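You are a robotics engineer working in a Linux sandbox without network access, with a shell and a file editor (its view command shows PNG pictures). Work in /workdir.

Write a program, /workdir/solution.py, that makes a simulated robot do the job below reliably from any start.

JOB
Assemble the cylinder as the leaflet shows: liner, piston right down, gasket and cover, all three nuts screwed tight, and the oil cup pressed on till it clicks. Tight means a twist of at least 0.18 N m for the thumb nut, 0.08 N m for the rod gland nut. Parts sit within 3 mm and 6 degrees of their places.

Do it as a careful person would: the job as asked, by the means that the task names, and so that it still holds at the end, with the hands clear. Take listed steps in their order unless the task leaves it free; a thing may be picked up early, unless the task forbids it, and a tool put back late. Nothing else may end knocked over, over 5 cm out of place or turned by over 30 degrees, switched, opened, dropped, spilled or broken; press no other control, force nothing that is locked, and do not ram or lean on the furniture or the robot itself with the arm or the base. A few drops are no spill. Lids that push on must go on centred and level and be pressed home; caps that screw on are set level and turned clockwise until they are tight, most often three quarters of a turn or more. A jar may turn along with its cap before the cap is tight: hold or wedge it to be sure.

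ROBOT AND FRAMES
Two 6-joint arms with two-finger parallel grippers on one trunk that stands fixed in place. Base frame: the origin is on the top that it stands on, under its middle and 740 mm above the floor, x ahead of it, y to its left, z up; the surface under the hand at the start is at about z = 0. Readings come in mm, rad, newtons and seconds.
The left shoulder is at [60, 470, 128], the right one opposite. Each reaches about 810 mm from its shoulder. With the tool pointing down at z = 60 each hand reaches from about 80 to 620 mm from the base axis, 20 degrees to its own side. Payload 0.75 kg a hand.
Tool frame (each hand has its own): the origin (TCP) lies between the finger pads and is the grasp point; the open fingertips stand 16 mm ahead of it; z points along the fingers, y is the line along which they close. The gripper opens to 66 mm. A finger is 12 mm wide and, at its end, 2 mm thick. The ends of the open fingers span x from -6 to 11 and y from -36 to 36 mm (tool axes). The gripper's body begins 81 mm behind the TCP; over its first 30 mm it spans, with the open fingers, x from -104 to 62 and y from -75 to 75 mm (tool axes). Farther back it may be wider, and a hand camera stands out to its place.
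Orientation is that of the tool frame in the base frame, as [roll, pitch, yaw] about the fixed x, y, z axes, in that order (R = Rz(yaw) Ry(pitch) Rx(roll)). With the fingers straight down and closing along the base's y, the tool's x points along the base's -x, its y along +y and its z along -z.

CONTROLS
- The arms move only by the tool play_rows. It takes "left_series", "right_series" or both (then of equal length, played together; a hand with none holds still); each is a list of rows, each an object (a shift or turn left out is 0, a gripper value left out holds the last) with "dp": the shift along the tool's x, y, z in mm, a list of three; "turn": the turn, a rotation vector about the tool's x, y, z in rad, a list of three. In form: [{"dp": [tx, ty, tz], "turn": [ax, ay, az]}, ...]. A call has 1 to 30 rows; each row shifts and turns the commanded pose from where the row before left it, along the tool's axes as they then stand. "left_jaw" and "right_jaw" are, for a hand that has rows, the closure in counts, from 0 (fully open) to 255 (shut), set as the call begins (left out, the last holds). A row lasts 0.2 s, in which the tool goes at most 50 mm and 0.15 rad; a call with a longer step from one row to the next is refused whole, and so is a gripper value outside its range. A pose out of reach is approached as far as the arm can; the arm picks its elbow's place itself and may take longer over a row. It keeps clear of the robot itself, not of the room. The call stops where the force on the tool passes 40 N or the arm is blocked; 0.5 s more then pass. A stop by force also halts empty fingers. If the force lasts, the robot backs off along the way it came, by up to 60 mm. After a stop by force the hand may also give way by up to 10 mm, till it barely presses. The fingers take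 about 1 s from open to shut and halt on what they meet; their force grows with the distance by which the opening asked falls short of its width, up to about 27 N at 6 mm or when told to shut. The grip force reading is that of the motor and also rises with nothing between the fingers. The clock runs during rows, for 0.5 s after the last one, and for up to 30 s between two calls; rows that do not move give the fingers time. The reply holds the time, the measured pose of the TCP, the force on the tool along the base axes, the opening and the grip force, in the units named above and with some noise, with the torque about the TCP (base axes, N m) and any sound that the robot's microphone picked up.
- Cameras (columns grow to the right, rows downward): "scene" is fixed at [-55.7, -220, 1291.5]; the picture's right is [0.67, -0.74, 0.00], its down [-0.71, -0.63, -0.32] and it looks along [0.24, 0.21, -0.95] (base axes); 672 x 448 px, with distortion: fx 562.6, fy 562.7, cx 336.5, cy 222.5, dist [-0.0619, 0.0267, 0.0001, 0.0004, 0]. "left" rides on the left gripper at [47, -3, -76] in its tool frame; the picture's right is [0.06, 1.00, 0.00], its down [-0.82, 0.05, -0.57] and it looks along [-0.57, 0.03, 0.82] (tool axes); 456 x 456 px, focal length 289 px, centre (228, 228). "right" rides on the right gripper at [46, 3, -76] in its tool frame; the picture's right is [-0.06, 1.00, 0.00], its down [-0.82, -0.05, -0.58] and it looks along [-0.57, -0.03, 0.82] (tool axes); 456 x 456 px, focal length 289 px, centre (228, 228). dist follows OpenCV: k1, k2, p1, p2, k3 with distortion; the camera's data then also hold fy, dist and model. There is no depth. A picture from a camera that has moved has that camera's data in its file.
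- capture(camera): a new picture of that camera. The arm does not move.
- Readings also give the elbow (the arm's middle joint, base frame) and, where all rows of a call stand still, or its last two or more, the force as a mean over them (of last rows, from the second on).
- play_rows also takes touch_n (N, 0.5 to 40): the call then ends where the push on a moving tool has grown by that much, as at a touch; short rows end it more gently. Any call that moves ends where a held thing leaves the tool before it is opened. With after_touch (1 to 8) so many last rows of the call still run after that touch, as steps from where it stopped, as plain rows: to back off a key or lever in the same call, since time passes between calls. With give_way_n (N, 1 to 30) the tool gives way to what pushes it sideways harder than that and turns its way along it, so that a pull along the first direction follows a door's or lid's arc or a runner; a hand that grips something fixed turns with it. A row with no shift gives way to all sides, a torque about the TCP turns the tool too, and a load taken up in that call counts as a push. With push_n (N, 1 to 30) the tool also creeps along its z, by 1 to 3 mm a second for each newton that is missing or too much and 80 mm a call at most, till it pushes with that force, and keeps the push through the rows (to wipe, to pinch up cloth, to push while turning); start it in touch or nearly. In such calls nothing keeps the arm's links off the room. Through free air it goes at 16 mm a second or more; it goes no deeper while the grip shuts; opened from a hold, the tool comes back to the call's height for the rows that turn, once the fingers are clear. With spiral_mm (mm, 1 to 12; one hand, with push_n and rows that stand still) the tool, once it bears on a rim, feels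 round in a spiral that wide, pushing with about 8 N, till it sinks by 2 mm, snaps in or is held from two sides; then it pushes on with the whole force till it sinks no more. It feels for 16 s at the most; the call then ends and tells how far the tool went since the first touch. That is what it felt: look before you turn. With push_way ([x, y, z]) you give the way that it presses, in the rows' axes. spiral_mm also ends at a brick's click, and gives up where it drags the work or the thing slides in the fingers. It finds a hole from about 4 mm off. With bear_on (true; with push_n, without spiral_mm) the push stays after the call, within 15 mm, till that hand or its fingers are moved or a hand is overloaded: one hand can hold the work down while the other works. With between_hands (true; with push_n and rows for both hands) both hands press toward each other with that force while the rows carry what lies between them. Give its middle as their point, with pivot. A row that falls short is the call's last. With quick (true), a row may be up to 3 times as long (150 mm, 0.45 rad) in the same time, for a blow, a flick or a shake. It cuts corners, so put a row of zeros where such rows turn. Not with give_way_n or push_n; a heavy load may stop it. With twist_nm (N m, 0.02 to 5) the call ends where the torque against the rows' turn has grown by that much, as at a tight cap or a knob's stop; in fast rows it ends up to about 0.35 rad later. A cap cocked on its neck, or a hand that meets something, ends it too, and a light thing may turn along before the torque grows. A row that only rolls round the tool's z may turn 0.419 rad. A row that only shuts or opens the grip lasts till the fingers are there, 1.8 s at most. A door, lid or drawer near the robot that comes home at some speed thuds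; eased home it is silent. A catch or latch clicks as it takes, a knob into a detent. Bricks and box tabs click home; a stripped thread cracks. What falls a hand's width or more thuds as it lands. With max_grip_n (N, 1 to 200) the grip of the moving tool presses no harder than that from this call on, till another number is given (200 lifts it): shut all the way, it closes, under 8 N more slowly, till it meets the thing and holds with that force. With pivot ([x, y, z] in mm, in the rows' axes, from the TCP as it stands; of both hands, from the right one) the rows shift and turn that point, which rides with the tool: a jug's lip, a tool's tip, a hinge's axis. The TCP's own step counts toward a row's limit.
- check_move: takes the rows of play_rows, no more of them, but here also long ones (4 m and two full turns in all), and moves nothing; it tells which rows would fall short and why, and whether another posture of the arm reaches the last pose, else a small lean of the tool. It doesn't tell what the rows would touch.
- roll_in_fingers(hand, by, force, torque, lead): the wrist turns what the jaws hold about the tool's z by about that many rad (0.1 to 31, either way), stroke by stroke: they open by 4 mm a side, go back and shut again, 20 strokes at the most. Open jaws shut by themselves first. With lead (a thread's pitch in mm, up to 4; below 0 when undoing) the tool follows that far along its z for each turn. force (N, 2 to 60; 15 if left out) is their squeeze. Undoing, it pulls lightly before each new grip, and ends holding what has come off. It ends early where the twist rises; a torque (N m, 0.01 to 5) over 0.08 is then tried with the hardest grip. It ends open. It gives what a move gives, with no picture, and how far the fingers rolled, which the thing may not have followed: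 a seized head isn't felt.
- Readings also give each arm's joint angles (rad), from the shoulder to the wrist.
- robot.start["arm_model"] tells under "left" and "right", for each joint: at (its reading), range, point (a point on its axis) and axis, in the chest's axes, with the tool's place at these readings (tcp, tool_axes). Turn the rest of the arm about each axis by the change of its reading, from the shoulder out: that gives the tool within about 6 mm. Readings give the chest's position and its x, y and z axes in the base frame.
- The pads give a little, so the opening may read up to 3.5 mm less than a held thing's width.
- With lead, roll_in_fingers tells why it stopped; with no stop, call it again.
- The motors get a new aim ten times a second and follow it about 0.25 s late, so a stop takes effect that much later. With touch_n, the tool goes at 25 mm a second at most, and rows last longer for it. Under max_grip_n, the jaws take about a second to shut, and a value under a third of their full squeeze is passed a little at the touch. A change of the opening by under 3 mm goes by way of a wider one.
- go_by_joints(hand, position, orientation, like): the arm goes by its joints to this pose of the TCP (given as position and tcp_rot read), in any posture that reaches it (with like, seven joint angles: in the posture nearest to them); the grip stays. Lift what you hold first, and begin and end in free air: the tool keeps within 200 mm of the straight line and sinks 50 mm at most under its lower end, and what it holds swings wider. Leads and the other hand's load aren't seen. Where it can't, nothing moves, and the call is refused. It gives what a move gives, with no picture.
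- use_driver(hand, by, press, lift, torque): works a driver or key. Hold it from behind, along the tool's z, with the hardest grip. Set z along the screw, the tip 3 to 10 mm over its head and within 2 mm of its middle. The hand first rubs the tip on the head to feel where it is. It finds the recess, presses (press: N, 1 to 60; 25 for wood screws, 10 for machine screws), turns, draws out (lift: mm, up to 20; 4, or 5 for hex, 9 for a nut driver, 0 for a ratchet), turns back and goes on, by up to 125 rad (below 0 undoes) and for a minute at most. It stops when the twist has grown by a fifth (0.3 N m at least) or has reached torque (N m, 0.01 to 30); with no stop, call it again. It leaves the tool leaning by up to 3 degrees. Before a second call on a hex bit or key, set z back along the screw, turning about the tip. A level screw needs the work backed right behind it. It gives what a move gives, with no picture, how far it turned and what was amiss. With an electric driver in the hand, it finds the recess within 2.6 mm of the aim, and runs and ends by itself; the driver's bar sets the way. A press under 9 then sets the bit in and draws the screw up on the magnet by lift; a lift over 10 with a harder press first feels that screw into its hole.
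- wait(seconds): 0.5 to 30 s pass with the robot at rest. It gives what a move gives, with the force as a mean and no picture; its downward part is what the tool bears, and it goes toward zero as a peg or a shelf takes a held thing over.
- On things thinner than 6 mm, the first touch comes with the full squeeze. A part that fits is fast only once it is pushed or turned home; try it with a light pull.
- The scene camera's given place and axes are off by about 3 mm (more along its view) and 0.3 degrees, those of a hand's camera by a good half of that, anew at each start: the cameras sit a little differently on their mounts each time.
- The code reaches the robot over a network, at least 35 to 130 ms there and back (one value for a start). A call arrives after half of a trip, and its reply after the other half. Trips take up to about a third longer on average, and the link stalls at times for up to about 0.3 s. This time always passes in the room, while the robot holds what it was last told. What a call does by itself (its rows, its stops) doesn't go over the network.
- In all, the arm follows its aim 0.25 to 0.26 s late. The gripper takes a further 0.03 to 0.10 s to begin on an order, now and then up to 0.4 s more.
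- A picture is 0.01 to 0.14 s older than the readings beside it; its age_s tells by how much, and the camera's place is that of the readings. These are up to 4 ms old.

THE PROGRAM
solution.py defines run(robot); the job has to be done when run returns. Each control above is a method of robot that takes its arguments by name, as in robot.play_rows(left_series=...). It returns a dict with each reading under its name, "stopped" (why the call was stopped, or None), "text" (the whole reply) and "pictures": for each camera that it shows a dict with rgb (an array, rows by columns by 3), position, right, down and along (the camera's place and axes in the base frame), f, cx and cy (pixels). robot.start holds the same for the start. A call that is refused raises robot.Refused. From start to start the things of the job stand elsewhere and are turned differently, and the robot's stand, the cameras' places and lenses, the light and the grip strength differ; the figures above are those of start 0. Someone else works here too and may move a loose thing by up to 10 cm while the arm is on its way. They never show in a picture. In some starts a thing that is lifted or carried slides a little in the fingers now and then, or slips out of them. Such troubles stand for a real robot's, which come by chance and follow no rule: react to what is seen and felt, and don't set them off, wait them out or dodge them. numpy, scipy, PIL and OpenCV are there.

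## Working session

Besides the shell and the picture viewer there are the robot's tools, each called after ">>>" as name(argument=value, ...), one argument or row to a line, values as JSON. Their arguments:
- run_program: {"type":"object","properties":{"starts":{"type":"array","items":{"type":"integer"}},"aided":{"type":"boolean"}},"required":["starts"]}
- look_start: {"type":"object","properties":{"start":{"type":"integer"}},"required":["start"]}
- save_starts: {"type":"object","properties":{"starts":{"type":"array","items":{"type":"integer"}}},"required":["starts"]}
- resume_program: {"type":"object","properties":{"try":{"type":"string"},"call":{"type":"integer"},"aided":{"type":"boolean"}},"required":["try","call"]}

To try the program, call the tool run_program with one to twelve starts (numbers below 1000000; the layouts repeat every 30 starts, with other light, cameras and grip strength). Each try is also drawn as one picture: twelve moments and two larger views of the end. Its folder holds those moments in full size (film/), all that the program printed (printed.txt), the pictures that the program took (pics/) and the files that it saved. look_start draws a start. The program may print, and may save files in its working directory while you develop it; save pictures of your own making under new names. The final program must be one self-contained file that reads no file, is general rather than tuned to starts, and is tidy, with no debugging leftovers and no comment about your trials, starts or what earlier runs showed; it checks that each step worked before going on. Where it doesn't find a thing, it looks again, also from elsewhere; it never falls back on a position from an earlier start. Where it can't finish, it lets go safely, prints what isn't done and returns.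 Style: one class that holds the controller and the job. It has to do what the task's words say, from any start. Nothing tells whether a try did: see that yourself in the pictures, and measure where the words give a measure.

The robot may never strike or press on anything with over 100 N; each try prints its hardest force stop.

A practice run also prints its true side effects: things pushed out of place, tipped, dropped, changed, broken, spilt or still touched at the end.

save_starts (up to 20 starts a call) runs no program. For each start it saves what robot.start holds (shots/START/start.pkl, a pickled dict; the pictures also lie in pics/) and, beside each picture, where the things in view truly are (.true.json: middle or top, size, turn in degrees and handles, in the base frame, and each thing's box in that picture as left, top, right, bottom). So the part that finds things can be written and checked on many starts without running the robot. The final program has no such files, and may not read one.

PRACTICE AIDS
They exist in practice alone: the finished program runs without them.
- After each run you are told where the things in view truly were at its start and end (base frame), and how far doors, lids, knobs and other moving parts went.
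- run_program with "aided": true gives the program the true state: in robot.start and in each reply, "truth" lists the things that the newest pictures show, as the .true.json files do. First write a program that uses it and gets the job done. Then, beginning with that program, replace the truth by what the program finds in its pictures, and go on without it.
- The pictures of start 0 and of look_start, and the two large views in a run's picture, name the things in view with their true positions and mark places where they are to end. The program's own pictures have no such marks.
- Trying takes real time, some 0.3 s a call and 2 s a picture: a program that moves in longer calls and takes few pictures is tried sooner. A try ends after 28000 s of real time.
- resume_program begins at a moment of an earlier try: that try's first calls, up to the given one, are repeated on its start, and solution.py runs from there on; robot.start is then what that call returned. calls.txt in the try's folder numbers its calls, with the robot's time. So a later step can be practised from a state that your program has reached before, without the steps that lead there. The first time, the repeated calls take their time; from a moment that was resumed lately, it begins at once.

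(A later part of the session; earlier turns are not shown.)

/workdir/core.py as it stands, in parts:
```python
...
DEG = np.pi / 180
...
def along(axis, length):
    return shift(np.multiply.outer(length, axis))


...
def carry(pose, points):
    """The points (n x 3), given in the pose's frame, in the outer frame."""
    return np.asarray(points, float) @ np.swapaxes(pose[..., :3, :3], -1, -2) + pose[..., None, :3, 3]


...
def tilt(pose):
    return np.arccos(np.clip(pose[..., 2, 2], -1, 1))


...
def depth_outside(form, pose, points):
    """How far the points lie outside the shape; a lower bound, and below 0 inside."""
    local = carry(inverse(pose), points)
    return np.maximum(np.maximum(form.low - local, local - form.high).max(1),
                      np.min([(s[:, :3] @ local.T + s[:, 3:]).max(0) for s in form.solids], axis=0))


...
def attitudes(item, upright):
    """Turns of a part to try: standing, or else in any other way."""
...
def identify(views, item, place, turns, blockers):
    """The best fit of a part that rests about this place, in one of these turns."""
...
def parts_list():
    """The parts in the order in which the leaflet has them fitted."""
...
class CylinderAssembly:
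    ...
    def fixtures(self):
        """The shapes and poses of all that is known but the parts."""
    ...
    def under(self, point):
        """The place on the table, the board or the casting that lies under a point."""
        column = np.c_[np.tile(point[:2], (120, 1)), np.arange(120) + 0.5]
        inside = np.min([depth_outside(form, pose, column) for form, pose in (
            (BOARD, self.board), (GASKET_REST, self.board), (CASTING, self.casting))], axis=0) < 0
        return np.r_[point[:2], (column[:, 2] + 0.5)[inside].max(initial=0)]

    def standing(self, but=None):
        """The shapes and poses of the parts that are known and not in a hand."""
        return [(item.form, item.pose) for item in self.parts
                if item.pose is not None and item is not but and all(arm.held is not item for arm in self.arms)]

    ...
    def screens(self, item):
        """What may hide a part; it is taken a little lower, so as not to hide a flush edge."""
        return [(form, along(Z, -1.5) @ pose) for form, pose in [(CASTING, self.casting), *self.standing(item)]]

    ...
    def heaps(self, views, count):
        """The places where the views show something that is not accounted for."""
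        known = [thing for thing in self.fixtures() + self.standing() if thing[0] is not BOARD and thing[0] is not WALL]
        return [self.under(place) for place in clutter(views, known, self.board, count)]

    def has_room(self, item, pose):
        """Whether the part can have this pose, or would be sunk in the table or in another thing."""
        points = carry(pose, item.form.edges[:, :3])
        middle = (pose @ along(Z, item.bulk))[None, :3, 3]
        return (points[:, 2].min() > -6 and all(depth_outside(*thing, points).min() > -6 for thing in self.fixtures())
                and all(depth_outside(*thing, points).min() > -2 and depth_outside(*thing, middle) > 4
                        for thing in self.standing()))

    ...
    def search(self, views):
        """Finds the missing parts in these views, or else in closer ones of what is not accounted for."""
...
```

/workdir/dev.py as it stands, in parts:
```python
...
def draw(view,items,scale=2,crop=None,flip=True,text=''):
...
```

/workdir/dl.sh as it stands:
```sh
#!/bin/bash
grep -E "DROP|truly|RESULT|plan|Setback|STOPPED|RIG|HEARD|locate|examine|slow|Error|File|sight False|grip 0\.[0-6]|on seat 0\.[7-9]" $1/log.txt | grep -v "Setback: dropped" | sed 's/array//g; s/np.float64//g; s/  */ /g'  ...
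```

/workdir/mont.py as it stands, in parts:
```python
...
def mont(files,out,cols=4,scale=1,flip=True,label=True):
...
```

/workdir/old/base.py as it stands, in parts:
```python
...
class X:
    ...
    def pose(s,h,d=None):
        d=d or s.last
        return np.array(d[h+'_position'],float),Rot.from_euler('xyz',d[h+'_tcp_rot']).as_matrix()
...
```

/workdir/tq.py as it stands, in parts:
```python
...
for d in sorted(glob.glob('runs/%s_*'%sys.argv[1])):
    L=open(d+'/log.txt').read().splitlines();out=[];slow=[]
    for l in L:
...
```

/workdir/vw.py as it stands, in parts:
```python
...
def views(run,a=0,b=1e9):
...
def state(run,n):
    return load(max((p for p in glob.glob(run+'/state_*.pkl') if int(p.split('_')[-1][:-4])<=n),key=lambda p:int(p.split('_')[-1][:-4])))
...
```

>>> run_program(
  starts=[0,1,3,4,5,6,8,11,12,13,19,33],
  aided=true,
)

```text
start 0: the program ran to its end; ended at 1401 s after 906 calls; force stops 2, the hardest at 47 N; side effects: none; picture: runs/035_start0/film.png
truly, at the start (base frame, mm): cylinder liner middle [275.0, 88.0, 37.0], turned -18.0 degrees; piston middle [435.0, 108.0, 50.0], turned 26.0 degrees; cover gasket middle [245.0, 215.0, 22.0], turned -90.0 degrees; cylinder cover middle [378.0, 234.0, 22.0], turned 94.0 degrees; thumb nut middle [276.0, -134.0, 22.0], turned 110.0 degrees; thumb nut middle [264.0, -235.0, 22.0], turned 104.0 degrees; rod gland nut middle [337.0, -139.0, 17.0], turned 152.0 degrees; oil cup middle [429.0, -202.0, 16.0], turned -124.0 degrees; cylinder casting middle [285.0, -30.0, 53.0], turned -90.0 degrees; cylinder board middle [300.0, -30.0, 11.0], turned -90.0 degrees; leaflet middle [571.0, -15.0, 133.0], turned -90.0 degrees
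truly, at the end (base frame, mm): cylinder liner middle [276.0, 89.0, 37.0], turned -21.0 degrees; piston middle [376.0, 38.0, 59.0], turned 20.0 degrees; cover gasket middle [241.0, 188.0, 16.0], turned -90.0 degrees; cylinder cover middle [375.0, 235.0, 22.0], turned 92.0 degrees; thumb nut middle [235.0, -230.0, 22.0], turned -33.0 degrees; thumb nut middle [299.0, -141.0, 22.0], turned 13.0 degrees; rod gland nut middle [336.0, -134.0, 17.0], turned 141.0 degrees; oil cup middle [351.0, -98.0, 25.0], turned -132.0 degrees; cylinder casting middle [285.0, -30.0, 53.0], turned -90.0 degrees; cylinder board middle [300.0, -30.0, 11.0], turned -90.0 degrees; leaflet middle [571.0, -15.0, 133.0], turned -90.0 degrees
 gasket ok 110 calls;  thumb nut ok 61 calls;  thumb nut ok 157 calls;  piston ok 61 calls;  oil cup ok 62 calls;  cover ok 63 calls;  liner ok 59 calls;  gland nut ok 85 calls

start 1: the program ran to its end; ended at 1835 s after 1126 calls; force stops 0; side effects: none; picture: runs/035_start1/film.png
truly, at the start (base frame, mm): cylinder liner middle [159.0, 39.0, 37.0], turned 102.0 degrees; piston middle [230.0, 55.0, 59.0], turned -87.0 degrees; cover gasket middle [145.0, 165.0, 22.0], turned -90.0 degrees; cylinder cover middle [316.0, 164.0, 20.0], turned 112.0 degrees; thumb nut middle [146.0, -194.0, 22.0], turned -109.0 degrees; thumb nut middle [113.0, -272.0, 22.0], turned 111.0 degrees; rod gland nut middle [272.0, -115.0, 17.0], turned 85.0 degrees; oil cup middle [260.0, -242.0, 25.0], turned 158.0 degrees; leaflet middle [475.0, -80.0, 133.0], turned -90.0 degrees; cylinder casting middle [185.0, -80.0, 53.0], turned -90.0 degrees; cylinder board middle [200.0, -80.0, 11.0], turned -90.0 degrees
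truly, at the end (base frame, mm): cylinder liner middle [35.0, 192.0, 19.0], turned 89.0 degrees; piston middle [35.0, -210.0, 50.0], turned -63.0 degrees; cover gasket middle [186.0, 69.0, 10.0], turned -66.0 degrees; cylinder cover middle [264.0, 190.0, 22.0], turned 120.0 degrees; thumb nut middle [151.0, -180.0, 22.0], turned -97.0 degrees; thumb nut middle [133.0, -220.0, 22.0], turned 152.0 degrees; rod gland nut middle [266.0, 51.0, 17.0], turned -122.0 degrees; oil cup middle [264.0, -279.0, 25.0], turned 54.0 degrees; cylinder casting middle [185.0, -80.0, 53.0], turned -90.0 degrees; cylinder board middle [200.0, -80.0, 11.0], turned -90.0 degrees; leaflet middle [475.0, -80.0, 133.0], turned -90.0 degrees
 gasket ok 62 calls;  oil cup ok 169 calls;  cover ok 60 calls;  liner ok 132 calls;  thumb nut ok 62 calls;  thumb nut ok 60 calls;  piston ok 85 calls;  gland nut ok 222 calls

start 3: the program ran to its end; ended at 1939 s after 1035 calls; force stops 0; side effects: cy piston was dropped, not set down; cy nut0 was dropped, not set down; cy liner was dropped, not set down; picture: runs/035_start3/film.png
truly, at the start (base frame, mm): cylinder liner middle [250.0, 122.0, 37.0], turned 109.0 degrees; piston middle [388.0, 4.0, 50.0], turned 151.0 degrees; cover gasket middle [195.0, 215.0, 22.0], turned -90.0 degrees; cylinder cover middle [349.0, 215.0, 22.0], turned -72.0 degrees; thumb nut middle [207.0, -129.0, 22.0], turned 17.0 degrees; thumb nut middle [194.0, -241.0, 22.0], turned 165.0 degrees; rod gland nut middle [386.0, -198.0, 8.0], turned -134.0 degrees; oil cup middle [355.0, -254.0, 25.0], turned 125.0 degrees; cylinder casting middle [235.0, -30.0, 53.0], turned -90.0 degrees; leaflet middle [525.0, -30.0, 133.0], turned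 -90.0 degrees; cylinder board middle [250.0, -30.0, 11.0], turned -90.0 degrees
truly, at the end (base frame, mm): cylinder liner middle [86.0, 240.0, 28.0], turned 143.0 degrees; piston middle [84.0, -160.0, 50.0], turned -100.0 degrees; cover gasket middle [285.0, 66.0, 10.0], turned 11.0 degrees; cylinder cover middle [350.0, 192.0, 22.0], turned -73.0 degrees; thumb nut middle [214.0, -105.0, 22.0], turned 49.0 degrees; thumb nut middle [183.0, -228.0, 22.0], turned 28.0 degrees; rod gland nut middle [382.0, -192.0, 8.0], turned 6.0 degrees; oil cup middle [352.0, -230.0, 25.0], turned 118.0 degrees; cylinder casting middle [235.0, -30.0, 53.0], turned -90.0 degrees; cylinder board middle [250.0, -30.0, 11.0], turned -90.0 degrees; leaflet middle [525.0, -30.0, 133.0], turned -90.0 degrees
 thumb nut ok 61 calls;  liner ok 121 calls;  gasket FAILED 77 calls;  piston ok 149 calls;  cover ok 59 calls;  gland nut ok 60 calls;  thumb nut ok 219 calls;  oil cup ok 77 calls

start 4: the program ran to its end; ended at 2511 s after 1178 calls; force stops 0; side effects: none; picture: runs/035_start4/film.png
truly, at the start (base frame, mm): cylinder liner middle [240.0, 105.0, 37.0], turned -88.0 degrees; piston middle [427.0, 105.0, 50.0], turned -20.0 degrees; cover gasket middle [245.0, 215.0, 22.0], turned -90.0 degrees; cylinder cover middle [345.0, 215.0, 22.0], turned -92.0 degrees; thumb nut middle [295.0, -170.0, 22.0], turned -56.0 degrees; thumb nut middle [256.0, -274.0, 22.0], turned -110.0 degrees; rod gland nut middle [435.0, -216.0, 8.0], turned 2.0 degrees; oil cup middle [333.0, -323.0, 25.0], turned 86.0 degrees; cylinder casting middle [285.0, -30.0, 53.0], turned -90.0 degrees; cylinder board middle [300.0, -30.0, 11.0], turned -90.0 degrees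; leaflet middle [565.0, 0.0, 133.0], turned -90.0 degrees
truly, at the end (base frame, mm): cylinder liner middle [229.0, 96.0, 37.0], turned -87.0 degrees; piston middle [365.0, 238.0, 59.0], turned -131.0 degrees; cover gasket middle [283.0, 5.0, 68.0], turned -41.0 degrees; cylinder cover middle [346.0, 98.0, 22.0], turned -111.0 degrees; thumb nut middle [304.0, -131.0, 22.0], turned -29.0 degrees; thumb nut middle [236.0, -229.0, 22.0], turned 54.0 degrees; rod gland nut middle [137.0, -230.0, 8.0], turned -179.0 degrees; oil cup middle [344.0, -248.0, 25.0], turned 79.0 degrees; cylinder casting middle [285.0, -30.0, 53.0], turned -90.0 degrees; cylinder board middle [300.0, -30.0, 11.0], turned -90.0 degrees; leaflet middle [565.0, 0.0, 133.0], turned -90.0 degrees
 gland nut ok 121 calls;  cover ok 75 calls;  piston ok 175 calls;  thumb nut ok 105 calls;  thumb nut ok 62 calls;  oil cup ok 60 calls;  gasket FAILED 251 calls;  liner ok 62 calls

start 5: the program ran to its end; ended at 2055 s after 1036 calls; force stops 0; side effects: none; picture: runs/035_start5/film.png
truly, at the start (base frame, mm): cylinder liner middle [206.0, 183.0, 37.0], turned 31.0 degrees; piston middle [327.0, 176.0, 50.0], turned 175.0 degrees; cover gasket middle [145.0, 315.0, 22.0], turned -90.0 degrees; cylinder cover middle [286.0, 309.0, 22.0], turned 141.0 degrees; thumb nut middle [154.0, -78.0, 22.0], turned -95.0 degrees; thumb nut middle [201.0, -186.0, 22.0], turned 117.0 degrees; rod gland nut middle [247.0, -33.0, 17.0], turned 144.0 degrees; oil cup middle [268.0, -94.0, 25.0], turned 146.0 degrees; leaflet middle [464.0, 90.0, 133.0], turned -88.0 degrees
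truly, at the end (base frame, mm): cylinder liner middle [192.0, 80.0, 96.0], turned 0.0 degrees; piston middle [36.0, 198.0, 50.0], turned 31.0 degrees; cover gasket middle [182.0, 177.0, 15.0], turned -94.0 degrees; cylinder cover middle [285.0, 239.0, 22.0], turned 128.0 degrees; thumb nut middle [179.0, -4.0, 22.0], turned -22.0 degrees; thumb nut middle [203.0, -29.0, 22.0], turned -143.0 degrees; rod gland nut middle [240.0, -22.0, 17.0], turned 163.0 degrees; oil cup middle [273.0, -86.0, 25.0], turned 126.0 degrees; cylinder casting middle [186.0, 70.0, 53.0], turned -90.0 degrees; cylinder board middle [200.0, 70.0, 11.0], turned -90.0 degrees; leaflet middle [464.0, 90.0, 133.0], turned -88.0 degrees
 piston ok 137 calls;  cover ok 60 calls;  thumb nut ok 66 calls;  thumb nut ok 61 calls;  gland nut ok 63 calls;  oil cup ok 82 calls;  liner FAILED 263 calls;  gasket ok 70 calls

start 6: the program ran to its end; ended at 1592 s after 981 calls; force stops 0; side effects: none; picture: runs/035_start6/film.png
truly, at the start (base frame, mm): cylinder liner middle [279.0, 70.0, 37.0], turned -52.0 degrees; piston middle [424.0, 53.0, 59.0], turned -128.0 degrees; cover gasket middle [295.0, 165.0, 22.0], turned -90.0 degrees; cylinder cover middle [417.0, 216.0, 22.0], turned 176.0 degrees; thumb nut middle [282.0, -225.0, 22.0], turned -48.0 degrees; thumb nut middle [315.0, -329.0, 22.0], turned -140.0 degrees; rod gland nut middle [433.0, -205.0, 17.0], turned -155.0 degrees; oil cup middle [435.0, -332.0, 25.0], turned -50.0 degrees; cylinder casting middle [335.0, -80.0, 53.0], turned -90.0 degrees; cylinder board middle [350.0, -80.0, 11.0], turned -90.0 degrees; leaflet middle [598.0, -64.0, 133.0], turned -96.0 degrees
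truly, at the end (base frame, mm): cylinder liner middle [275.0, 63.0, 37.0], turned -55.0 degrees; piston middle [187.0, 49.0, 50.0], turned 155.0 degrees; cover gasket middle [295.0, 163.0, 22.0], turned -90.0 degrees; cylinder cover middle [412.0, 152.0, 22.0], turned 158.0 degrees; thumb nut middle [285.0, -210.0, 22.0], turned 109.0 degrees; thumb nut middle [351.0, -281.0, 22.0], turned 175.0 degrees; rod gland nut middle [418.0, -174.0, 17.0], turned -129.0 degrees; oil cup middle [413.0, -349.0, 25.0], turned -79.0 degrees; cylinder casting middle [335.0, -80.0, 53.0], turned -90.0 degrees; cylinder board middle [350.0, -80.0, 11.0], turned -90.0 degrees; leaflet middle [598.0, -64.0, 133.0], turned -96.0 degrees
 piston ok 112 calls;  gasket ok 64 calls;  liner ok 64 calls;  cover ok 63 calls;  thumb nut ok 152 calls;  gland nut ok 62 calls;  oil cup ok 102 calls;  thumb nut ok 103 calls

start 8: the program ran to its end; ended at 2225 s after 1171 calls; force stops 0; side effects: cy liner was dropped, not set down; cy nut0 was dropped, not set down; cy piston was dropped, not set down; picture: runs/035_start8/film.png
truly, at the start (base frame, mm): cylinder liner middle [232.0, 72.0, 37.0], turned 22.0 degrees; piston middle [395.0, 104.0, 59.0], turned -33.0 degrees; cover gasket middle [245.0, 215.0, 22.0], turned -90.0 degrees; cylinder cover middle [364.0, 232.0, 22.0], turned -92.0 degrees; thumb nut middle [301.0, -172.0, 22.0], turned 97.0 degrees; thumb nut middle [258.0, -315.0, 22.0], turned -2.0 degrees; rod gland nut middle [375.0, -173.0, 17.0], turned 93.0 degrees; oil cup middle [386.0, -238.0, 25.0], turned -84.0 degrees; cylinder casting middle [285.0, -30.0, 53.0], turned -90.0 degrees; cylinder board middle [300.0, -30.0, 11.0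], turned -90.0 degrees; leaflet middle [544.0, 48.0, 133.0], turned -89.0 degrees
truly, at the end (base frame, mm): cylinder liner middle [133.0, 240.0, 28.0], turned -40.0 degrees; piston middle [234.0, -158.0, 59.0], turned -171.0 degrees; cover gasket middle [262.0, 148.0, 10.0], turned -117.0 degrees; cylinder cover middle [363.0, 233.0, 22.0], turned -93.0 degrees; thumb nut middle [298.0, -228.0, 22.0], turned 43.0 degrees; thumb nut middle [275.0, -284.0, 22.0], turned 21.0 degrees; rod gland nut middle [367.0, -147.0, 17.0], turned 109.0 degrees; oil cup middle [259.0, -68.0, 35.0], turned 64.0 degrees; leaflet middle [544.0, 48.0, 133.0], turned -89.0 degrees; cylinder casting middle [285.0, -30.0, 53.0], turned -90.0 degrees; cylinder board middle [300.0, -30.0, 11.0], turned -90.0 degrees
 liner ok 61 calls;  gasket ok 103 calls;  gland nut ok 96 calls;  thumb nut FAILED 259 calls;  thumb nut ok 102 calls;  piston ok 159 calls;  oil cup FAILED 139 calls;  cover ok 63 calls

start 11: the program ran to its end; ended at 1538 s after 982 calls; force stops 0; side effects: none; picture: runs/035_start11/film.png
truly, at the start (base frame, mm): cylinder liner middle [338.0, 82.0, 37.0], turned 35.0 degrees; piston middle [411.0, 108.0, 59.0], turned -110.0 degrees; cover gasket middle [295.0, 215.0, 22.0], turned -90.0 degrees; cylinder cover middle [454.0, 279.0, 22.0], turned 7.0 degrees; thumb nut middle [270.0, -156.0, 22.0], turned 83.0 degrees; thumb nut middle [310.0, -265.0, 22.0], turned 0.0 degrees; rod gland nut middle [361.0, -185.0, 17.0], turned 41.0 degrees; oil cup middle [377.0, -272.0, 25.0], turned -42.0 degrees; cylinder casting middle [335.0, -30.0, 53.0], turned -90.0 degrees; cylinder board middle [350.0, -30.0, 11.0], turned -90.0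 degrees; leaflet middle [620.0, -86.0, 133.0], turned -92.0 degrees
truly, at the end (base frame, mm): cylinder liner middle [415.0, -300.0, 28.0], turned -150.0 degrees; piston middle [338.0, -30.0, 73.0], turned -124.0 degrees; cover gasket middle [314.0, 125.0, 10.0], turned -122.0 degrees; cylinder cover middle [453.0, 239.0, 22.0], turned -6.0 degrees; thumb nut middle [185.0, 172.0, 13.0], turned 42.0 degrees; thumb nut middle [310.0, -259.0, 22.0], turned 0.0 degrees; rod gland nut middle [360.0, -187.0, 17.0], turned 40.0 degrees; oil cup middle [187.0, -230.0, 16.0], turned 86.0 degrees; cylinder casting middle [335.0, -30.0, 53.0], turned -90.0 degrees; cylinder board middle [350.0, -30.0, 11.0], turned -90.0 degrees; leaflet middle [620.0, -86.0, 133.0], turned -92.0 degrees
 gland nut ok 61 calls;  thumb nut ok 234 calls;  piston fell into place 33 calls;  thumb nut ok 62 calls;  oil cup ok 98 calls;  gasket ok 86 calls;  liner ok 113 calls;  cover ok 63 calls

start 12: the program ran to its end; ended at 2387 s after 1177 calls; force stops 0; side effects: none; picture: runs/035_start12/film.png
truly, at the start (base frame, mm): cylinder liner middle [216.0, 113.0, 37.0], turned -89.0 degrees; piston middle [336.0, 90.0, 59.0], turned 21.0 degrees; cover gasket middle [195.0, 265.0, 22.0], turned -90.0 degrees; cylinder cover middle [290.0, 306.0, 22.0], turned -105.0 degrees; thumb nut middle [190.0, -115.0, 22.0], turned -90.0 degrees; thumb nut middle [216.0, -164.0, 22.0], turned 158.0 degrees; rod gland nut middle [296.0, -81.0, 17.0], turned -105.0 degrees; oil cup middle [312.0, -159.0, 25.0], turned -52.0 degrees; cylinder casting middle [235.0, 20.0, 53.0], turned -90.0 degrees; cylinder board middle [250.0, 20.0, 11.0], turned -90.0 degrees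; leaflet middle [491.0, 121.0, 133.0], turned -86.0 degrees
truly, at the end (base frame, mm): cylinder liner middle [225.0, 16.0, 98.0], turned -90.0 degrees; piston middle [231.0, 19.0, 75.0], turned 0.0 degrees; cover gasket middle [274.0, 128.0, 15.0], turned -65.0 degrees; cylinder cover middle [302.0, 258.0, 22.0], turned -101.0 degrees; thumb nut middle [315.0, 151.0, 22.0], turned -163.0 degrees; thumb nut middle [223.0, -140.0, 22.0], turned 176.0 degrees; rod gland nut middle [634.0, -225.0, 13.0], turned -148.0 degrees; oil cup middle [316.0, -178.0, 25.0], turned 15.0 degrees; cylinder casting middle [235.0, 20.0, 53.0], turned -90.0 degrees; cylinder board middle [250.0, 20.0, 11.0], turned -90.0 degrees; leaflet middle [491.0, 121.0, 133.0], turned -86.0 degrees
 gland nut FAILED 257 calls;  thumb nut ok 61 calls;  cover ok 81 calls;  oil cup ok 155 calls;  piston fell into place 35 calls;  gasket FAILED 75 calls;  thumb nut ok 120 calls;  liner FAILED 248 calls

start 13: the program ran to its end; ended at 1822 s after 961 calls; force stops 0; side effects: none; picture: runs/035_start13/film.png
truly, at the start (base frame, mm): cylinder liner middle [229.0, 72.0, 37.0], turned 3.0 degrees; piston middle [334.0, 73.0, 59.0], turned -138.0 degrees; cover gasket middle [245.0, 215.0, 22.0], turned -90.0 degrees; cylinder cover middle [372.0, 240.0, 22.0], turned -133.0 degrees; thumb nut middle [242.0, -184.0, 22.0], turned 136.0 degrees; thumb nut middle [252.0, -323.0, 22.0], turned -115.0 degrees; rod gland nut middle [366.0, -187.0, 17.0], turned 25.0 degrees; oil cup middle [297.0, -265.0, 25.0], turned 149.0 degrees; cylinder casting middle [285.0, -30.0, 53.0], turned -90.0 degrees; cylinder board middle [300.0, -30.0, 11.0], turned -90.0 degrees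; leaflet middle [563.0, -30.0, 133.0], turned -91.0 degrees
truly, at the end (base frame, mm): cylinder liner middle [136.0, -230.0, 28.0], turned 69.0 degrees; piston middle [334.0, 72.0, 59.0], turned -138.0 degrees; cover gasket middle [246.0, 180.0, 10.0], turned -79.0 degrees; cylinder cover middle [367.0, 86.0, 22.0], turned -19.0 degrees; thumb nut middle [259.0, -139.0, 22.0], turned 174.0 degrees; thumb nut middle [303.0, -298.0, 22.0], turned -97.0 degrees; rod gland nut middle [365.0, -175.0, 17.0], turned 37.0 degrees; oil cup middle [300.0, -229.0, 25.0], turned 17.0 degrees; cylinder casting middle [286.0, -30.0, 53.0], turned -90.0 degrees; cylinder board middle [301.0, -30.0, 11.0], turned -90.0 degrees; leaflet middle [563.0, -30.0, 133.0], turned -91.0 degrees
 thumb nut ok 125 calls;  liner ok 113 calls;  oil cup ok 148 calls;  cover FAILED 76 calls;  gland nut ok 61 calls;  piston FAILED 65 calls;  thumb nut ok 61 calls;  gasket FAILED 141 calls

start 19: the program ran to its end; ended at 2372 s after 1196 calls; force stops 0; side effects: none; picture: runs/035_start19/film.png
truly, at the start (base frame, mm): cylinder liner middle [243.0, 184.0, 37.0], turned 47.0 degrees; piston middle [320.0, 195.0, 59.0], turned 153.0 degrees; cover gasket middle [195.0, 315.0, 22.0], turned -90.0 degrees; cylinder cover middle [284.0, 339.0, 22.0], turned -102.0 degrees; thumb nut middle [190.0, -65.0, 22.0], turned -90.0 degrees; thumb nut middle [234.0, -92.0, 22.0], turned 162.0 degrees; rod gland nut middle [334.0, -9.0, 17.0], turned 171.0 degrees; oil cup middle [305.0, -132.0, 25.0], turned 146.0 degrees; leaflet middle [501.0, 150.0, 133.0], turned -94.0 degrees; cylinder casting middle [235.0, 70.0, 53.0], turned -90.0 degrees; cylinder board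 middle [250.0, 70.0, 11.0], turned -90.0 degrees
truly, at the end (base frame, mm): cylinder liner middle [243.0, 185.0, 37.0], turned 48.0 degrees; piston middle [321.0, 195.0, 59.0], turned 150.0 degrees; cover gasket middle [278.0, 123.0, 20.0], turned -47.0 degrees; thumb nut middle [186.0, -201.0, 22.0], turned -21.0 degrees; rod gland nut middle [327.0, -4.0, 17.0], turned -174.0 degrees; oil cup middle [84.0, -129.0, 16.0], turned -100.0 degrees; cylinder casting middle [235.0, 70.0, 53.0], turned -90.0 degrees; cylinder board middle [250.0, 70.0, 11.0], turned -90.0 degrees
 gasket FAILED 248 calls;  gland nut ok 105 calls;  thumb nut ok 77 calls;  piston ok 62 calls;  cover ok 60 calls;  thumb nut ok 121 calls;  liner ok 62 calls;  oil cup ok 212 calls

start 33: the program ran to its end; ended at 1432 s after 927 calls; force stops 0; side effects: cy cover was dropped, not set down; cy piston was dropped, not set down; cy liner was dropped, not set down; picture: runs/035_start33/film.png
truly, at the start (base frame, mm): cylinder liner middle [250.0, 122.0, 37.0], turned 109.0 degrees; piston middle [388.0, 4.0, 50.0], turned 151.0 degrees; cover gasket middle [195.0, 215.0, 22.0], turned -90.0 degrees; cylinder cover middle [349.0, 215.0, 22.0], turned -72.0 degrees; thumb nut middle [207.0, -129.0, 22.0], turned 16.0 degrees; thumb nut middle [194.0, -241.0, 22.0], turned 165.0 degrees; rod gland nut middle [386.0, -198.0, 8.0], turned -134.0 degrees; oil cup middle [355.0, -254.0, 25.0], turned 125.0 degrees; cylinder casting middle [235.0, -30.0, 53.0], turned -90.0 degrees; leaflet middle [525.0, -30.0, 133.0], turned -90.0 degrees; cylinder board middle [250.0, -30.0, 11.0], turned -90.0 degrees
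truly, at the end (base frame, mm): cylinder liner middle [317.0, -300.0, 37.0], turned 1.0 degrees; piston middle [234.0, -29.0, 73.0], turned 157.0 degrees; cover gasket middle [199.0, 206.0, 22.0], turned -90.0 degrees; cylinder cover middle [349.0, 215.0, 22.0], turned -73.0 degrees; thumb nut middle [209.0, -128.0, 22.0], turned 5.0 degrees; thumb nut middle [315.0, -161.0, 22.0], turned -59.0 degrees; rod gland nut middle [321.0, -89.0, 17.0], turned -54.0 degrees; oil cup middle [250.0, -228.0, 25.0], turned 64.0 degrees; cylinder casting middle [235.0, -30.0, 53.0], turned -90.0 degrees; cylinder board middle [250.0, -30.0, 11.0], turned -90.0 degrees; leaflet middle [525.0, -30.0, 133.0], turned -90.0 degrees
 piston fell into place 34 calls;  cover ok 60 calls;  gasket ok 59 calls;  thumb nut ok 171 calls;  oil cup ok 148 calls;  liner ok 105 calls;  gland nut ok 81 calls;  thumb nut ok 58 calls
```

```bash
cd /workdir; cat > fl.py <<'E'
import sys,re
# show the log parts of failed drops: fl.py DIR [maxlines] [all]
L=open(sys.argv[1]+'/log.txt').read().splitlines();blocks=[];cur=[]
for l in L:
    cur.append(l)
    if 'RESULT' in l: blocks.append(cur);cur=[]
n=int(sys.argv[2]) if len(sys.argv)>2 else 12
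for b in blocks:
    if 'FAILED' in b[-1] or any('STOPPED' in l and 'left the tool' not in l for l in b):
        k=max([i for i,l in enumerate(b) if 'DROP' in l] or [0]);o=[]
        for l in b[k:]:
            if re.search(r'DROP|truly|plan|Setback|STOPPED|RIG|examine|sight False|Error|slow',l) and 'dropped' not in l and 'left the tool' not in l:
                l=re.sub(' +',' ',l.replace('array','').replace('np.float64','').replace('.0,',',').replace('. ',' '))[:150]
                if not o or re.sub(r'^#\d+ \d+','',l)!=re.sub(r'^#\d+ \d+','',o[-1]): o.append(l)
        print('\n'.join(o[:n]));print('  =>',b[-1])
E
for s in 3 13 8; do echo "## $s"; python3 fl.py runs/035_start$s 8; done
```

```text
## 3
#294 512 DROP at [232 21 138.] casting [229 -37 9.]
#313 560 examine gasket [-7.37 8.78 -31.24 | 30.69 -27.56 -57.72] vs truth [-0.4 -0.2 -0.7] T0/180 d32
#313 560 truly [([285, 66, 10.0], 180, 11.0)] found (([278., 59., 9.]), 0)
Setback: no hand can get at the gasket.
#329 615 examine gasket [-0.07 -0.03 -0.00 | 0.00 0.00 -0.05] vs truth [-0.4 0 0 ] T0/180 d34
#329 615 truly [([285, 66, 10.0], 180, 11.0)] found (([278., 59., 10.]), 0)
Setback: no hand can get at the gasket.
#345 671 examine gasket [-0.02 0.14 0.55 | 0.03 -0.15 0.12] vs truth [-0.5 0 0 ] T0/180 d36
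  => #349 691 RESULT gasket FAILED 77 calls
## 13
#524 880 DROP at [346 99 157.] casting [278 -31 9.]
#541 927 examine cover [-0.06 0.09 0.04 | -0.24 0.15 -0.06] vs truth [ 0.1 0.6 -0.2] T180/180 d61
#541 927 truly [([366, 86, 22.0], 180, -19.0)] found (([359., 86., 22.]), 180)
Setback: no hand can get at the cover.
#557 1007 examine cover [-0.05 -0.08 -0.02 | 0.04 0.04 -0.04] vs truth [-0 0.6 -0.2] T180/180 d63
#557 1007 truly [([366, 86, 22.0], 180, -19.0)] found (([359., 86., 22.]), 180)
Setback: no hand can get at the cover.
#573 1083 examine cover [-0.05 0.02 0.11 | 0.03 -0.00 0.01] vs truth [-0.1 0.6 -0.1] T180/180 d65
  => #577 1118 RESULT cover FAILED 76 calls
#664 1234 plan piston left 88 15 tilt 0 None 3s
#668 1246 sight False ['0.56/113', '0.56/113'] g0.77/231 [0.00 0.00 0.00 | 0.00 0.00 0.00] vs truth [ 0.4 0.3 -0.2] T0/0 d77
Setback: the piston is not where it was.
#684 1293 examine piston [0.16 0.04 0.00 | -0.00 -0.00 0.00] vs truth [-0.1 -0.3 -0.2] T0/0 d79
#684 1293 truly [([334, 73, 59.0], 0, -137.0)] found (([327., 72., 59.]), 0)
#684 1293 plan piston left 88 15 tilt 0 None 3s
#687 1311 sight False ['0.51/112', '0.52/112'] g0.77/247 [0.00 0.00 0.00 | 0.00 0.00 0.00] vs truth [-0.1 -0.3 -0.2] T0/0 d80
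Setback: the piston is not where it was.
  => #729 1446 RESULT piston FAILED 65 calls
#841 1593 DROP at [246 197 66.] casting [278 -31 9.]
#858 1632 examine gasket [-0.02 -0.21 0.23 | 0.07 0.01 0.07] vs truth [-0.4 0.9 0.4] T18/18 d102
#858 1632 truly [([256, 195, 18.0], 18, -91.0)] found (([248., 195., 18.]), 18)
#858 1632 plan gasket left 1 15 tilt 18 None 1s
Setback: the gasket is not in the fingers.
#896 1704 examine gasket [-0.04 -0.06 -0.10 | -0.18 0.48 0.20] vs truth [-0.2 0.4 -0.2] T17/16 d106
#896 1704 truly [([242, 186, 18.0], 16, -80.0)] found (([234., 185., 18.]), 17)
#896 1704 plan gasket left 1 15 tilt 17 None 1s
  => #961 1822 RESULT gasket FAILED 141 calls
## 8
#397 605 DROP at [304 -97 132.] casting [281 -27 9.]
#414 638 examine thumb nut [0.08 0.07 0.07 | -0.64 0.37 -0.01] vs truth [-0.6 -0.4 -0.6] T179/180 d46
#414 638 truly [([258, -315, 22.0], 0, -2.0), ([300, -173, 54.0], 0, 97.0), ([310, -150, 22.0], 180, -151.0)] found (([ 305., -147., 21.]), 179)
#414 638 plan thumb nut right 17 -135 tilt 179 (([ 241.55, -232.74, 21.7 ]), (89.99999999999999)) 26s
#418 677 sight False ['0.01/77', '0.32/77'] g0.80/208 [0.00 0.00 0.00 | 0.00 0.00 0.00] vs truth [70.4 16.6 -0.6] T179/180 d47
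Setback: the thumb nut is not where it was.
#434 711 examine thumb nut [0.00 -0.04 -0.06 | -0.36 -0.32 -0.01] vs truth [-0.9 -0.1 -0.7] T180/180 d49
#434 711 truly [([310, -150, 22.0], 180, -151.0), ([239, -167, 22.0], 180, -155.0), ([258, -315, 22.0], 0, -2.0)] found (([ 234., -164., 21.]), 180)
  => #634 1189 RESULT thumb nut FAILED 259 calls
#966 1764 DROP at [240 -28 129.] casting [281 -27 9.]
#1047 1967 examine oil cup [-0.03 0.04 0.04 | -0.09 -0.09 0.05] vs truth [-0.5 -0.2 0.3] T163/164 d96
#1047 1967 truly [([259, -68, 35.0], 164, 64.0)] found (([255., -65., 35.]), 163)
Setback: no hand can get at the oil cup.
#1063 2016 examine oil cup [-0.03 0.13 -0.05 | -0.07 -0.26 0.02] vs truth [-0.5 -0.2 -0 ] T164/164 d98
#1063 2016 truly [([259, -68, 35.0], 164, 64.0)] found (([255., -65., 35.]), 164)
Setback: no hand can get at the oil cup.
#1079 2066 examine oil cup [0.07 0.06 0.06 | -0.19 0.45 0.00] vs truth [-0.7 -0.2 0.3] T164/164 d100
  => #1083 2086 RESULT oil cup FAILED 139 calls
```

```bash
cd /workdir && python3 fl.py runs/035_start8 40 | sed -n 9,20p | cut -c1-140; for s in 0 4 5 12 19; do echo "## $s"; python3 fl.py runs/035_start$s 9 | grep -v truly | cut -c1-135; done
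```

```text
#434 711 plan thumb nut right 17 -135 tilt 180 (([ 241.55, -232.74, 21.7 ]), (89.99999999999999)) 21s
#486 809 examine thumb nut REJECTED [233.34 -64.56 18.33] d54
#550 949 truly [([258, -315, 22.0], 0, -2.0), ([236, -229, 57.0], 89, 60.0), ([235, -230, 22.0], 90, 60.0)] found None
Setback: the thumb nut is not to be found.
#566 1011 examine thumb nut REJECTED [234.19 -65.38 16.09] d56
#630 1154 truly [([258, -315, 22.0], 0, -2.0), ([236, -229, 57.0], 89, 60.0), ([235, -230, 22.0], 90, 60.0)] found None
Setback: the thumb nut is not to be found.
  => #634 1189 RESULT thumb nut FAILED 259 calls
#966 1764 DROP at [240 -28 129.] casting [281 -27 9.]
#1047 1967 examine oil cup [-0.03 0.04 0.04 | -0.09 -0.09 0.05] vs truth [-0.5 -0.2 0.3] T163/164 d96
#1047 1967 truly [([259, -68, 35.0], 164, 64.0)] found (([255., -65., 35.]), 163)
Setback: no hand can get at the oil cup.
## 0
#292 484 DROP at [ 291 -106 121.] casting [284 -27 9.]
#309 518 examine thumb nut [-0.11 0.11 0.21 | 1.00 -0.27 0.68] vs truth [-0.3 -0.8 0.2] T90/90 d32
#309 518 plan thumb nut right 17 60 tilt 90 (([ 233.84, -226.6 , 9 ]), (8.537736462515939e-07)) 23s
#329 570 STOPPED stopped in row 1 (right hand): the force on the tool passed its limit at 47 N (the readings are from after the stop); 
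Setback: the hand was stopped: stopped in row 1 (right hand): the force on the tool passed its limit at 47 N (the readings are from aft
#333 576 plan thumb nut right 17 -45 tilt 90 (([ 233.84, -226.6 , 9 ]), (0.0)) 24s
#359 630 STOPPED stopped in row 1 (right hand): the force on the tool passed its limit at 44 N (the readings are from after the stop); 
Setback: the hand was stopped: stopped in row 1 (right hand): the force on the tool passed its limit at 44 N (the readings are from aft
  => #426 728 RESULT thumb nut ok 157 calls
## 4
#863 1556 DROP at [289 20 137.] casting [284 -33 9.]
Setback: the gasket is not to be found.
Setback: the gasket is not to be found.
Setback: the gasket is not to be found.
  => #1091 2386 RESULT gasket FAILED 251 calls
## 5
#694 1132 DROP at [188 66 131.] casting [187 69 9.]
#711 1166 examine liner REJECTED [72.48 10.8 16.17] d82
Setback: the liner is not to be found.
Setback: the liner is not to be found.
Setback: the liner is not to be found.
  => #932 1888 RESULT liner FAILED 263 calls
## 12
#68 158 DROP at [275 -39 116.] casting [232 19 9.]
#86 195 examine gland nut REJECTED [59.9 5.61 10.53] d6
#92 210 examine gland nut REJECTED [200.85 217.52 26.17] d7
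#151 347 examine gland nut [14.35 0.70 -10.30 | -13.05 -21.85 -56.84] vs truth [-3 -2.4 -2.6] T89/90 d8
Setback: no hand can get at the gland nut.
Setback: the gland nut is not to be found.
  => #303 761 RESULT gland nut FAILED 257 calls
#731 1391 DROP at [229 132 143.] casting [232 19 9.]
#748 1430 examine gasket [-0.01 -0.03 -0.04 | 0.13 -0.24 0.01] vs truth [0.1 0.6 0.2] T6/174 d63
Setback: no hand can get at the gasket.
#764 1480 examine gasket [-0.16 0.04 0.21 | 0.38 -0.49 0.05] vs truth [0.1 0.6 0.2] T6/174 d65
Setback: no hand can get at the gasket.
#780 1529 examine gasket [-0.15 -0.06 0.20 | 0.30 -0.51 0.03] vs truth [0.1 0.7 0.2] T6/174 d67
  => #784 1548 RESULT gasket FAILED 75 calls
#953 1807 DROP at [237 15 170.] casting [232 19 9.]
#970 1840 examine liner REJECTED [236.21 41.09 91.8 ] d89
#976 1854 examine liner REJECTED [396.01 29.28 29.31] d90
#982 1868 examine liner REJECTED [232.98 145.48 38.22] d91
Setback: the liner is not to be found.
#1064 2099 examine liner REJECTED [236.55 41.16 91.84] d93
#1070 2113 examine liner REJECTED [384.07 36.49 38.89] d94
  => #1177 2387 RESULT liner FAILED 248 calls
## 19
#63 121 DROP at [247 131 137.] casting [242 73 9.]
Setback: the gasket is not to be found.
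Setback: the gasket is not to be found.
Setback: the gasket is not to be found.
  => #289 1054 RESULT gasket FAILED 248 calls
```

```bash
cd /workdir && cat mont.py; python3 mont.py 3 0.5 runs/035_start13/d077.jpg runs/035_start13/d080.jpg runs/035_start13/d104.jpg
```

```text
import cv2,numpy as np,sys,glob,os
def mont(files,out,cols=4,scale=1,flip=True,label=True):
    ims=[]
    for f in files:
        im=cv2.imread(f) if isinstance(f,str) else f
        if isinstance(f,str) and flip and 'scene' not in f and 'film' not in f: im=im[::-1,::-1]
        im=cv2.resize(im,None,fx=scale,fy=scale,interpolation=cv2.INTER_CUBIC if scale>1 else cv2.INTER_AREA)
        if label and isinstance(f,str): cv2.putText(im,os.path.basename(f)[:-4],(3,14),0,0.5,(0,255,255),1)
        ims.append(im)
    h=max(i.shape[0] for i in ims);w=max(i.shape[1] for i in ims)
    rows=(len(ims)+cols-1)//cols
    M=np.zeros((rows*h,cols*w,3),np.uint8)
    for k,i in enumerate(ims): M[k//cols*h:k//cols*h+i.shape[0],k%cols*w:k%cols*w+i.shape[1]]=i
    cv2.imwrite(out,M)
if __name__=='__main__':
    mont(sys.argv[3:],'v/m.png',int(sys.argv[1]),float(sys.argv[2]))
```

View /workdir/v/m.png

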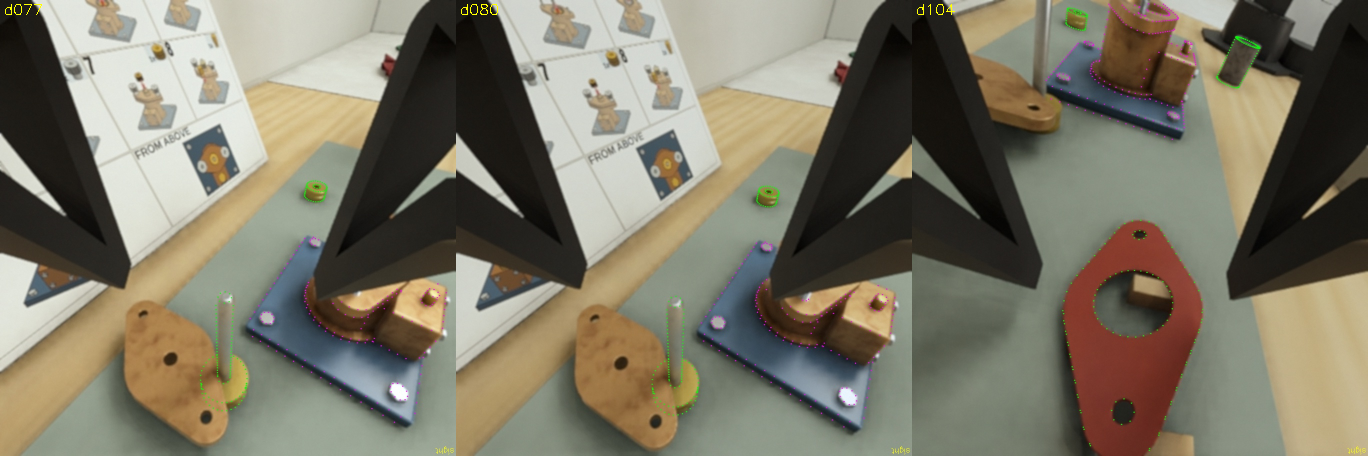

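```bash
cd /workdir && cat vw.py; for s in 4 5 19; do grep -E "truly|locate" runs/035_start$s/log.txt | grep -E "None" | head -4 | sed 's/  */ /g' | cut -c1-150; done; grep -B6 -A1 "STOPPED" runs/035_start0/log.txt | grep -vE "Setback|DROP" | sed -n 1,16p | sed 's/  */ /g' | cut -c1-260
```

```text
from t12 import *
import glob
def views(run,a=0,b=1e9):
    out=[]
    with open(run+'/views.pkl','rb') as f:
        while True:
            try: d=pickle.load(f)
            except EOFError: return out
            if not a<=d['n']<=b: continue
            p=d['pose'];v=make_view(dict(rgb=cv2.imdecode(d['png'],1),position=p[:3,3],right=p[:3,0],down=p[:3,1],along=p[:3,2],f=d['focal'],cx=d['centre'][0]+.5,cy=d['centre'][1]+.5))
            v.free=np.unpackbits(d['free'])[:456*456].reshape(456,456).astype(bool);v.n=d['n'];v.truth=d['truth'];v.joints=d['joints'];v.side=d['side'];out.append(v)
def state(run,n):
    return load(max((p for p in glob.glob(run+'/state_*.pkl') if int(p.split('_')[-1][:-4])<=n),key=lambda p:int(p.split('_')[-1][:-4])))
def show(vs,items,at,r=60,cols=6,scale=2.5):
    from mont import mont
    mont([draw(v,items,scale,(at,r)) for v in vs],'v/m.png',cols,1)
#296 580 locate 56s 2 1 [('cover', None)]
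#302 603 locate 21s 4 0 [('cover', None)]
#327 660 locate 30s 12 0 [('cover', None)]
#875 1578 locate 11s 2 1 [('gasket', None)]
#711 1166 locate 12s 2 1 [('liner', None)]
#717 1181 locate 7s 4 0 [('liner', None)]
#742 1228 locate 13s 12 0 [('liner', None)]
#749 1260 locate 15s 14 1 [('liner', None)]
#74 136 locate 13s 2 1 [('gasket', None)]
#80 159 locate 19s 4 0 [('gasket', None)]
#105 214 locate 26s 12 0 [('gasket', None)]
#112 256 locate 31s 14 1 [('gasket', None)]
#303 502 on seat 0.31/147 2 [0.06 0.31 -0.04 | 0.08 -0.83 0.00] vs truth [28.8 44.3 78.8] T1/90 d31
#309 518 examine thumb nut [-0.11 0.11 0.21 | 1.00 -0.27 0.68] vs truth [-0.3 -0.8 0.2] T90/90 d32
#309 518 locate 10s 2 1 [('thumb nut', (array([258., -99., 22.]), 90))]
#309 518 truly [([264.0, -237.0, 54.0], 1, 103.0), ([256.0, -114.0, 22.0], 90, -15.0), ([282.0, -148.0, 22.0], 90, -159.0)] found (array([ 255., -111., 22.]), 90)
#309 518 plan thumb nut right 17 60 tilt 90 (array([ 233.84, -226.6 , 9. ]), np.float64(8.537736462515939e-07)) 23s
#313 556 sight True ['0.85/76'] g0.86/78 [-0.26 0.14 -0.36 | 0.01 -0.00 0.28] vs truth [-0.5 -0.7 -0.2] T90/90 d33
#329 570 STOPPED stopped in row 1 (right hand): the force on the tool passed its limit at 47 N (the readings are from after the stop); the commanded pose is now the me
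#329 570 recover
#333 576 === part 5
#333 576 plan thumb nut right 17 -45 tilt 90 (array([ 233.84, -226.6 , 9. ]), np.float64(0.0)) 24s
#337 610 sight True ['0.85/64'] g0.81/368 [-0.29 -0.79 0.77 | 0.31 -0.08 -0.33] vs truth [-0.9 -0.5 0.5] T90/90 d34
#344 616 approach 16 True 6 steps [-1.51 0.49 -0.19 | 0.13 -0.01 0.49] F [-2.5 -3. 2.9]
#346 617 sight True ['0.87/58'] g0.84/195 [-0.06 -0.67 0.35 | 0.71 -0.18 -0.14] vs truth [-0.9 -1.1 0.7] T91/90 d35
#359 630 STOPPED stopped in row 1 (right hand): the force on the tool passed its limit at 44 N (the readings are from after the stop); the commanded pose is now the me
```

```bash
cd /workdir && cat > t24.py <<'E'
from vw import *
from mont import mont
ims=[]
for s,a,b,at in ((4,864,876,(283,-5,68)),(19,64,75,(285,125,20)),(5,695,705,(192,80,96)),(8,470,486,(238,-228,22))):
    vs=views(f'runs/035_start{s}',a,b);print(s,[v.n for v in vs])
    for v in vs[-2:]: ims.append(draw(v,[],1.6,(np.array(at,float),100)))
mont(ims,'v/m.png',4,1)
E
python3 t24.py
```

```text
4 [872, 875]
19 [71, 74]
5 [702, 705]
8 [477, 480, 483, 486]
```

View /workdir/v/m.png

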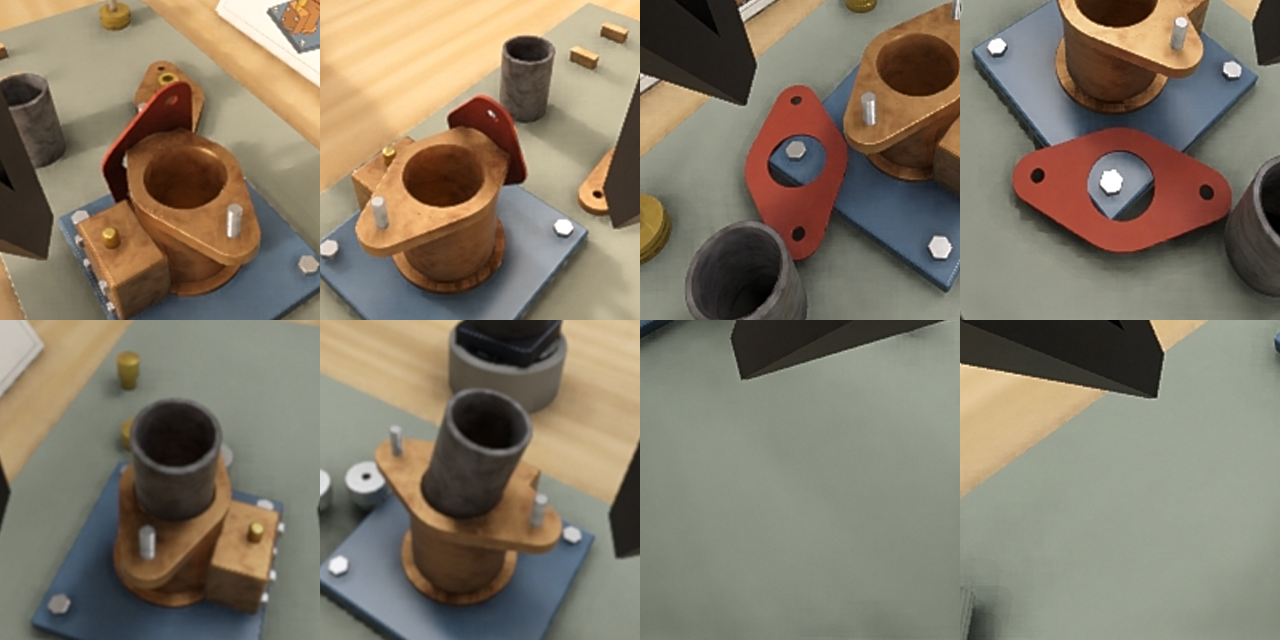

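```bash
cd /workdir && cat t12.py | head -20; cat > t25.py <<'E'
from vw import *
import core
def trial(s,a,b,name,last):
    run=f'runs/035_start{s}';j=state(run,a);vs=views(run,a,b)
    for p,q in zip(j.parts,[q for q in parts_list() for p in j.parts if p.name==q.name and (p.seat==q.seat).all()]): pass
    it=[p for p in j.parts if p.name==name][0];it.pose=None
    place=j.under(np.array(last,float))
    for pl in [place,*j.heaps(vs,3)]:
        f=identify(vs,it,pl,attitudes(it,False),j.screens(it))
        if f.count:
            pts=carry(f.pose,it.form.edges[:,:3]);mid=(f.pose@along(Z,it.bulk))[None,:3,3]
            print(s,pl.round(),'%.2f/%d'%(f.score,f.count),mid.round(),round(tilt(f.pose)/DEG),j.has_room(it,f.pose),'fix %.1f'%min(depth_outside(*t,pts).min() for t in j.fixtures()),'parts %.1f'%min(depth_outside(*t,pts).min() for t in j.standing()))
        else: print(s,pl.round(),'none')
if __name__=='__main__':
    trial(19,64,75,'gasket',(247,131,137));trial(5,695,705,'liner',(188,66,131));trial(4,864,876,'gasket',(289,20,137))
E
python3 t25.py; grep -E "sink|plan|locate|truly|examine" runs/035_start8/log.txt | awk -F'[# ]' '$2>455 && $2<560' | sed 's/  */ /g' | cut -c1-170
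```

```text
from dev import *
import tracer
def load(path):
    s=CylinderAssembly.__new__(CylinderAssembly);d=pickle.load(open(path,'rb'));vars(s).update(d);fresh=parts_list()
    for old,new in zip(s.parts,fresh):
        for k in('pose','fitted','last_seen'): setattr(new,k,getattr(old,k))
    s.parts=fresh
    return s
if __name__=='__main__':
  for path,k in (('runs/026_start21/state_89.pkl',1),('runs/026_start16/state_572.pkl',7),('runs/026_start23/state_475.pkl',7),('runs/026_start24/state_628.pkl',7),('runs/026_start28/state_94.pkl',1)):
    s=load(path);item=s.parts[k];g,pose,place=s.plan(item);arm=g.arm
    print(path,'rig',s.rig[:3,3],'leaflet',s.leaflet[:3,3],'item',item.pose[:3,3],'place',place[:3,3])
    tool=pose@inverse(g.grip);arm.joints=solve(arm,along(Z,LIFT)@tool);arm.held,arm.hold,arm.grip=item,g.hold,g.grip;arm.gap=g.hold.width
    goal=solve(arm,along(Z,LIFT)@place@inverse(arm.grip))
    for margin, detours in ((22, 0), (22, 60), (13, 0), (13, 120), (6, 120)):
        route=s.find_route(arm,goal,arm.gap,margin,detours)
        if route is not None: break
    print(margin,detours);print(route/DEG)
    fine,gone=spaced(arm,route);count=int(gone[-1]/32)+1;speeds=np.r_[0.4,np.ones(count),0.6,0.25]
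    P=resampled(fine,gone,np.cumsum(speeds)/speeds.sum()*gone[-1]);T=true_pose(arm,P)
19 [247. 131.  19.] none
19 [285. 159.   9.] none
19 [321. 102.   9.] none
19 [252. -69.   9.] none
5 [188.  66.  79.] none
5 [60. 45.  0.] none
5 [234. -66.   9.] none
5 [78. -9.  0.] 0.70/110 [[87. 29. 30.]] 121 True fix 4.6 parts 63.6
4 [289.  20.  19.] 0.52/203 [[280.  12.  70.]] 63 True fix -1.3 parts 34.1
4 [273.  72.   9.] none
4 [207.  75.   9.] none
4 [66. 30.  0.] none
#471 777 sink to -2.5: 4 steps [-0.66 -0.32 -0.76 | 0.10 0.29 -0.06] F [ 0.9 -1.6 8.5] ['3', '2', '4', '8']
#486 809 examine thumb nut REJECTED [233.34 -64.56 18.33] d54
#486 809 locate 7s 2 1 [('thumb nut', None)]
#492 823 locate 5s 4 0 [('thumb nut', None)]
#518 868 locate 5s 12 0 [('thumb nut', None)]
#524 883 locate 5s 14 1 [('thumb nut', None)]
#530 899 locate 6s 14 1 [('thumb nut', None)]
#536 912 locate 6s 14 1 [('thumb nut', None)]
#550 949 locate 31s 16 9 [('thumb nut', None)]
#550 949 truly [([258.0, -315.0, 22.0], 0, -2.0), ([236.0, -229.0, 57.0], 89, 60.0), ([235.0, -230.0, 22.0], 90, 60.0)] found None
```

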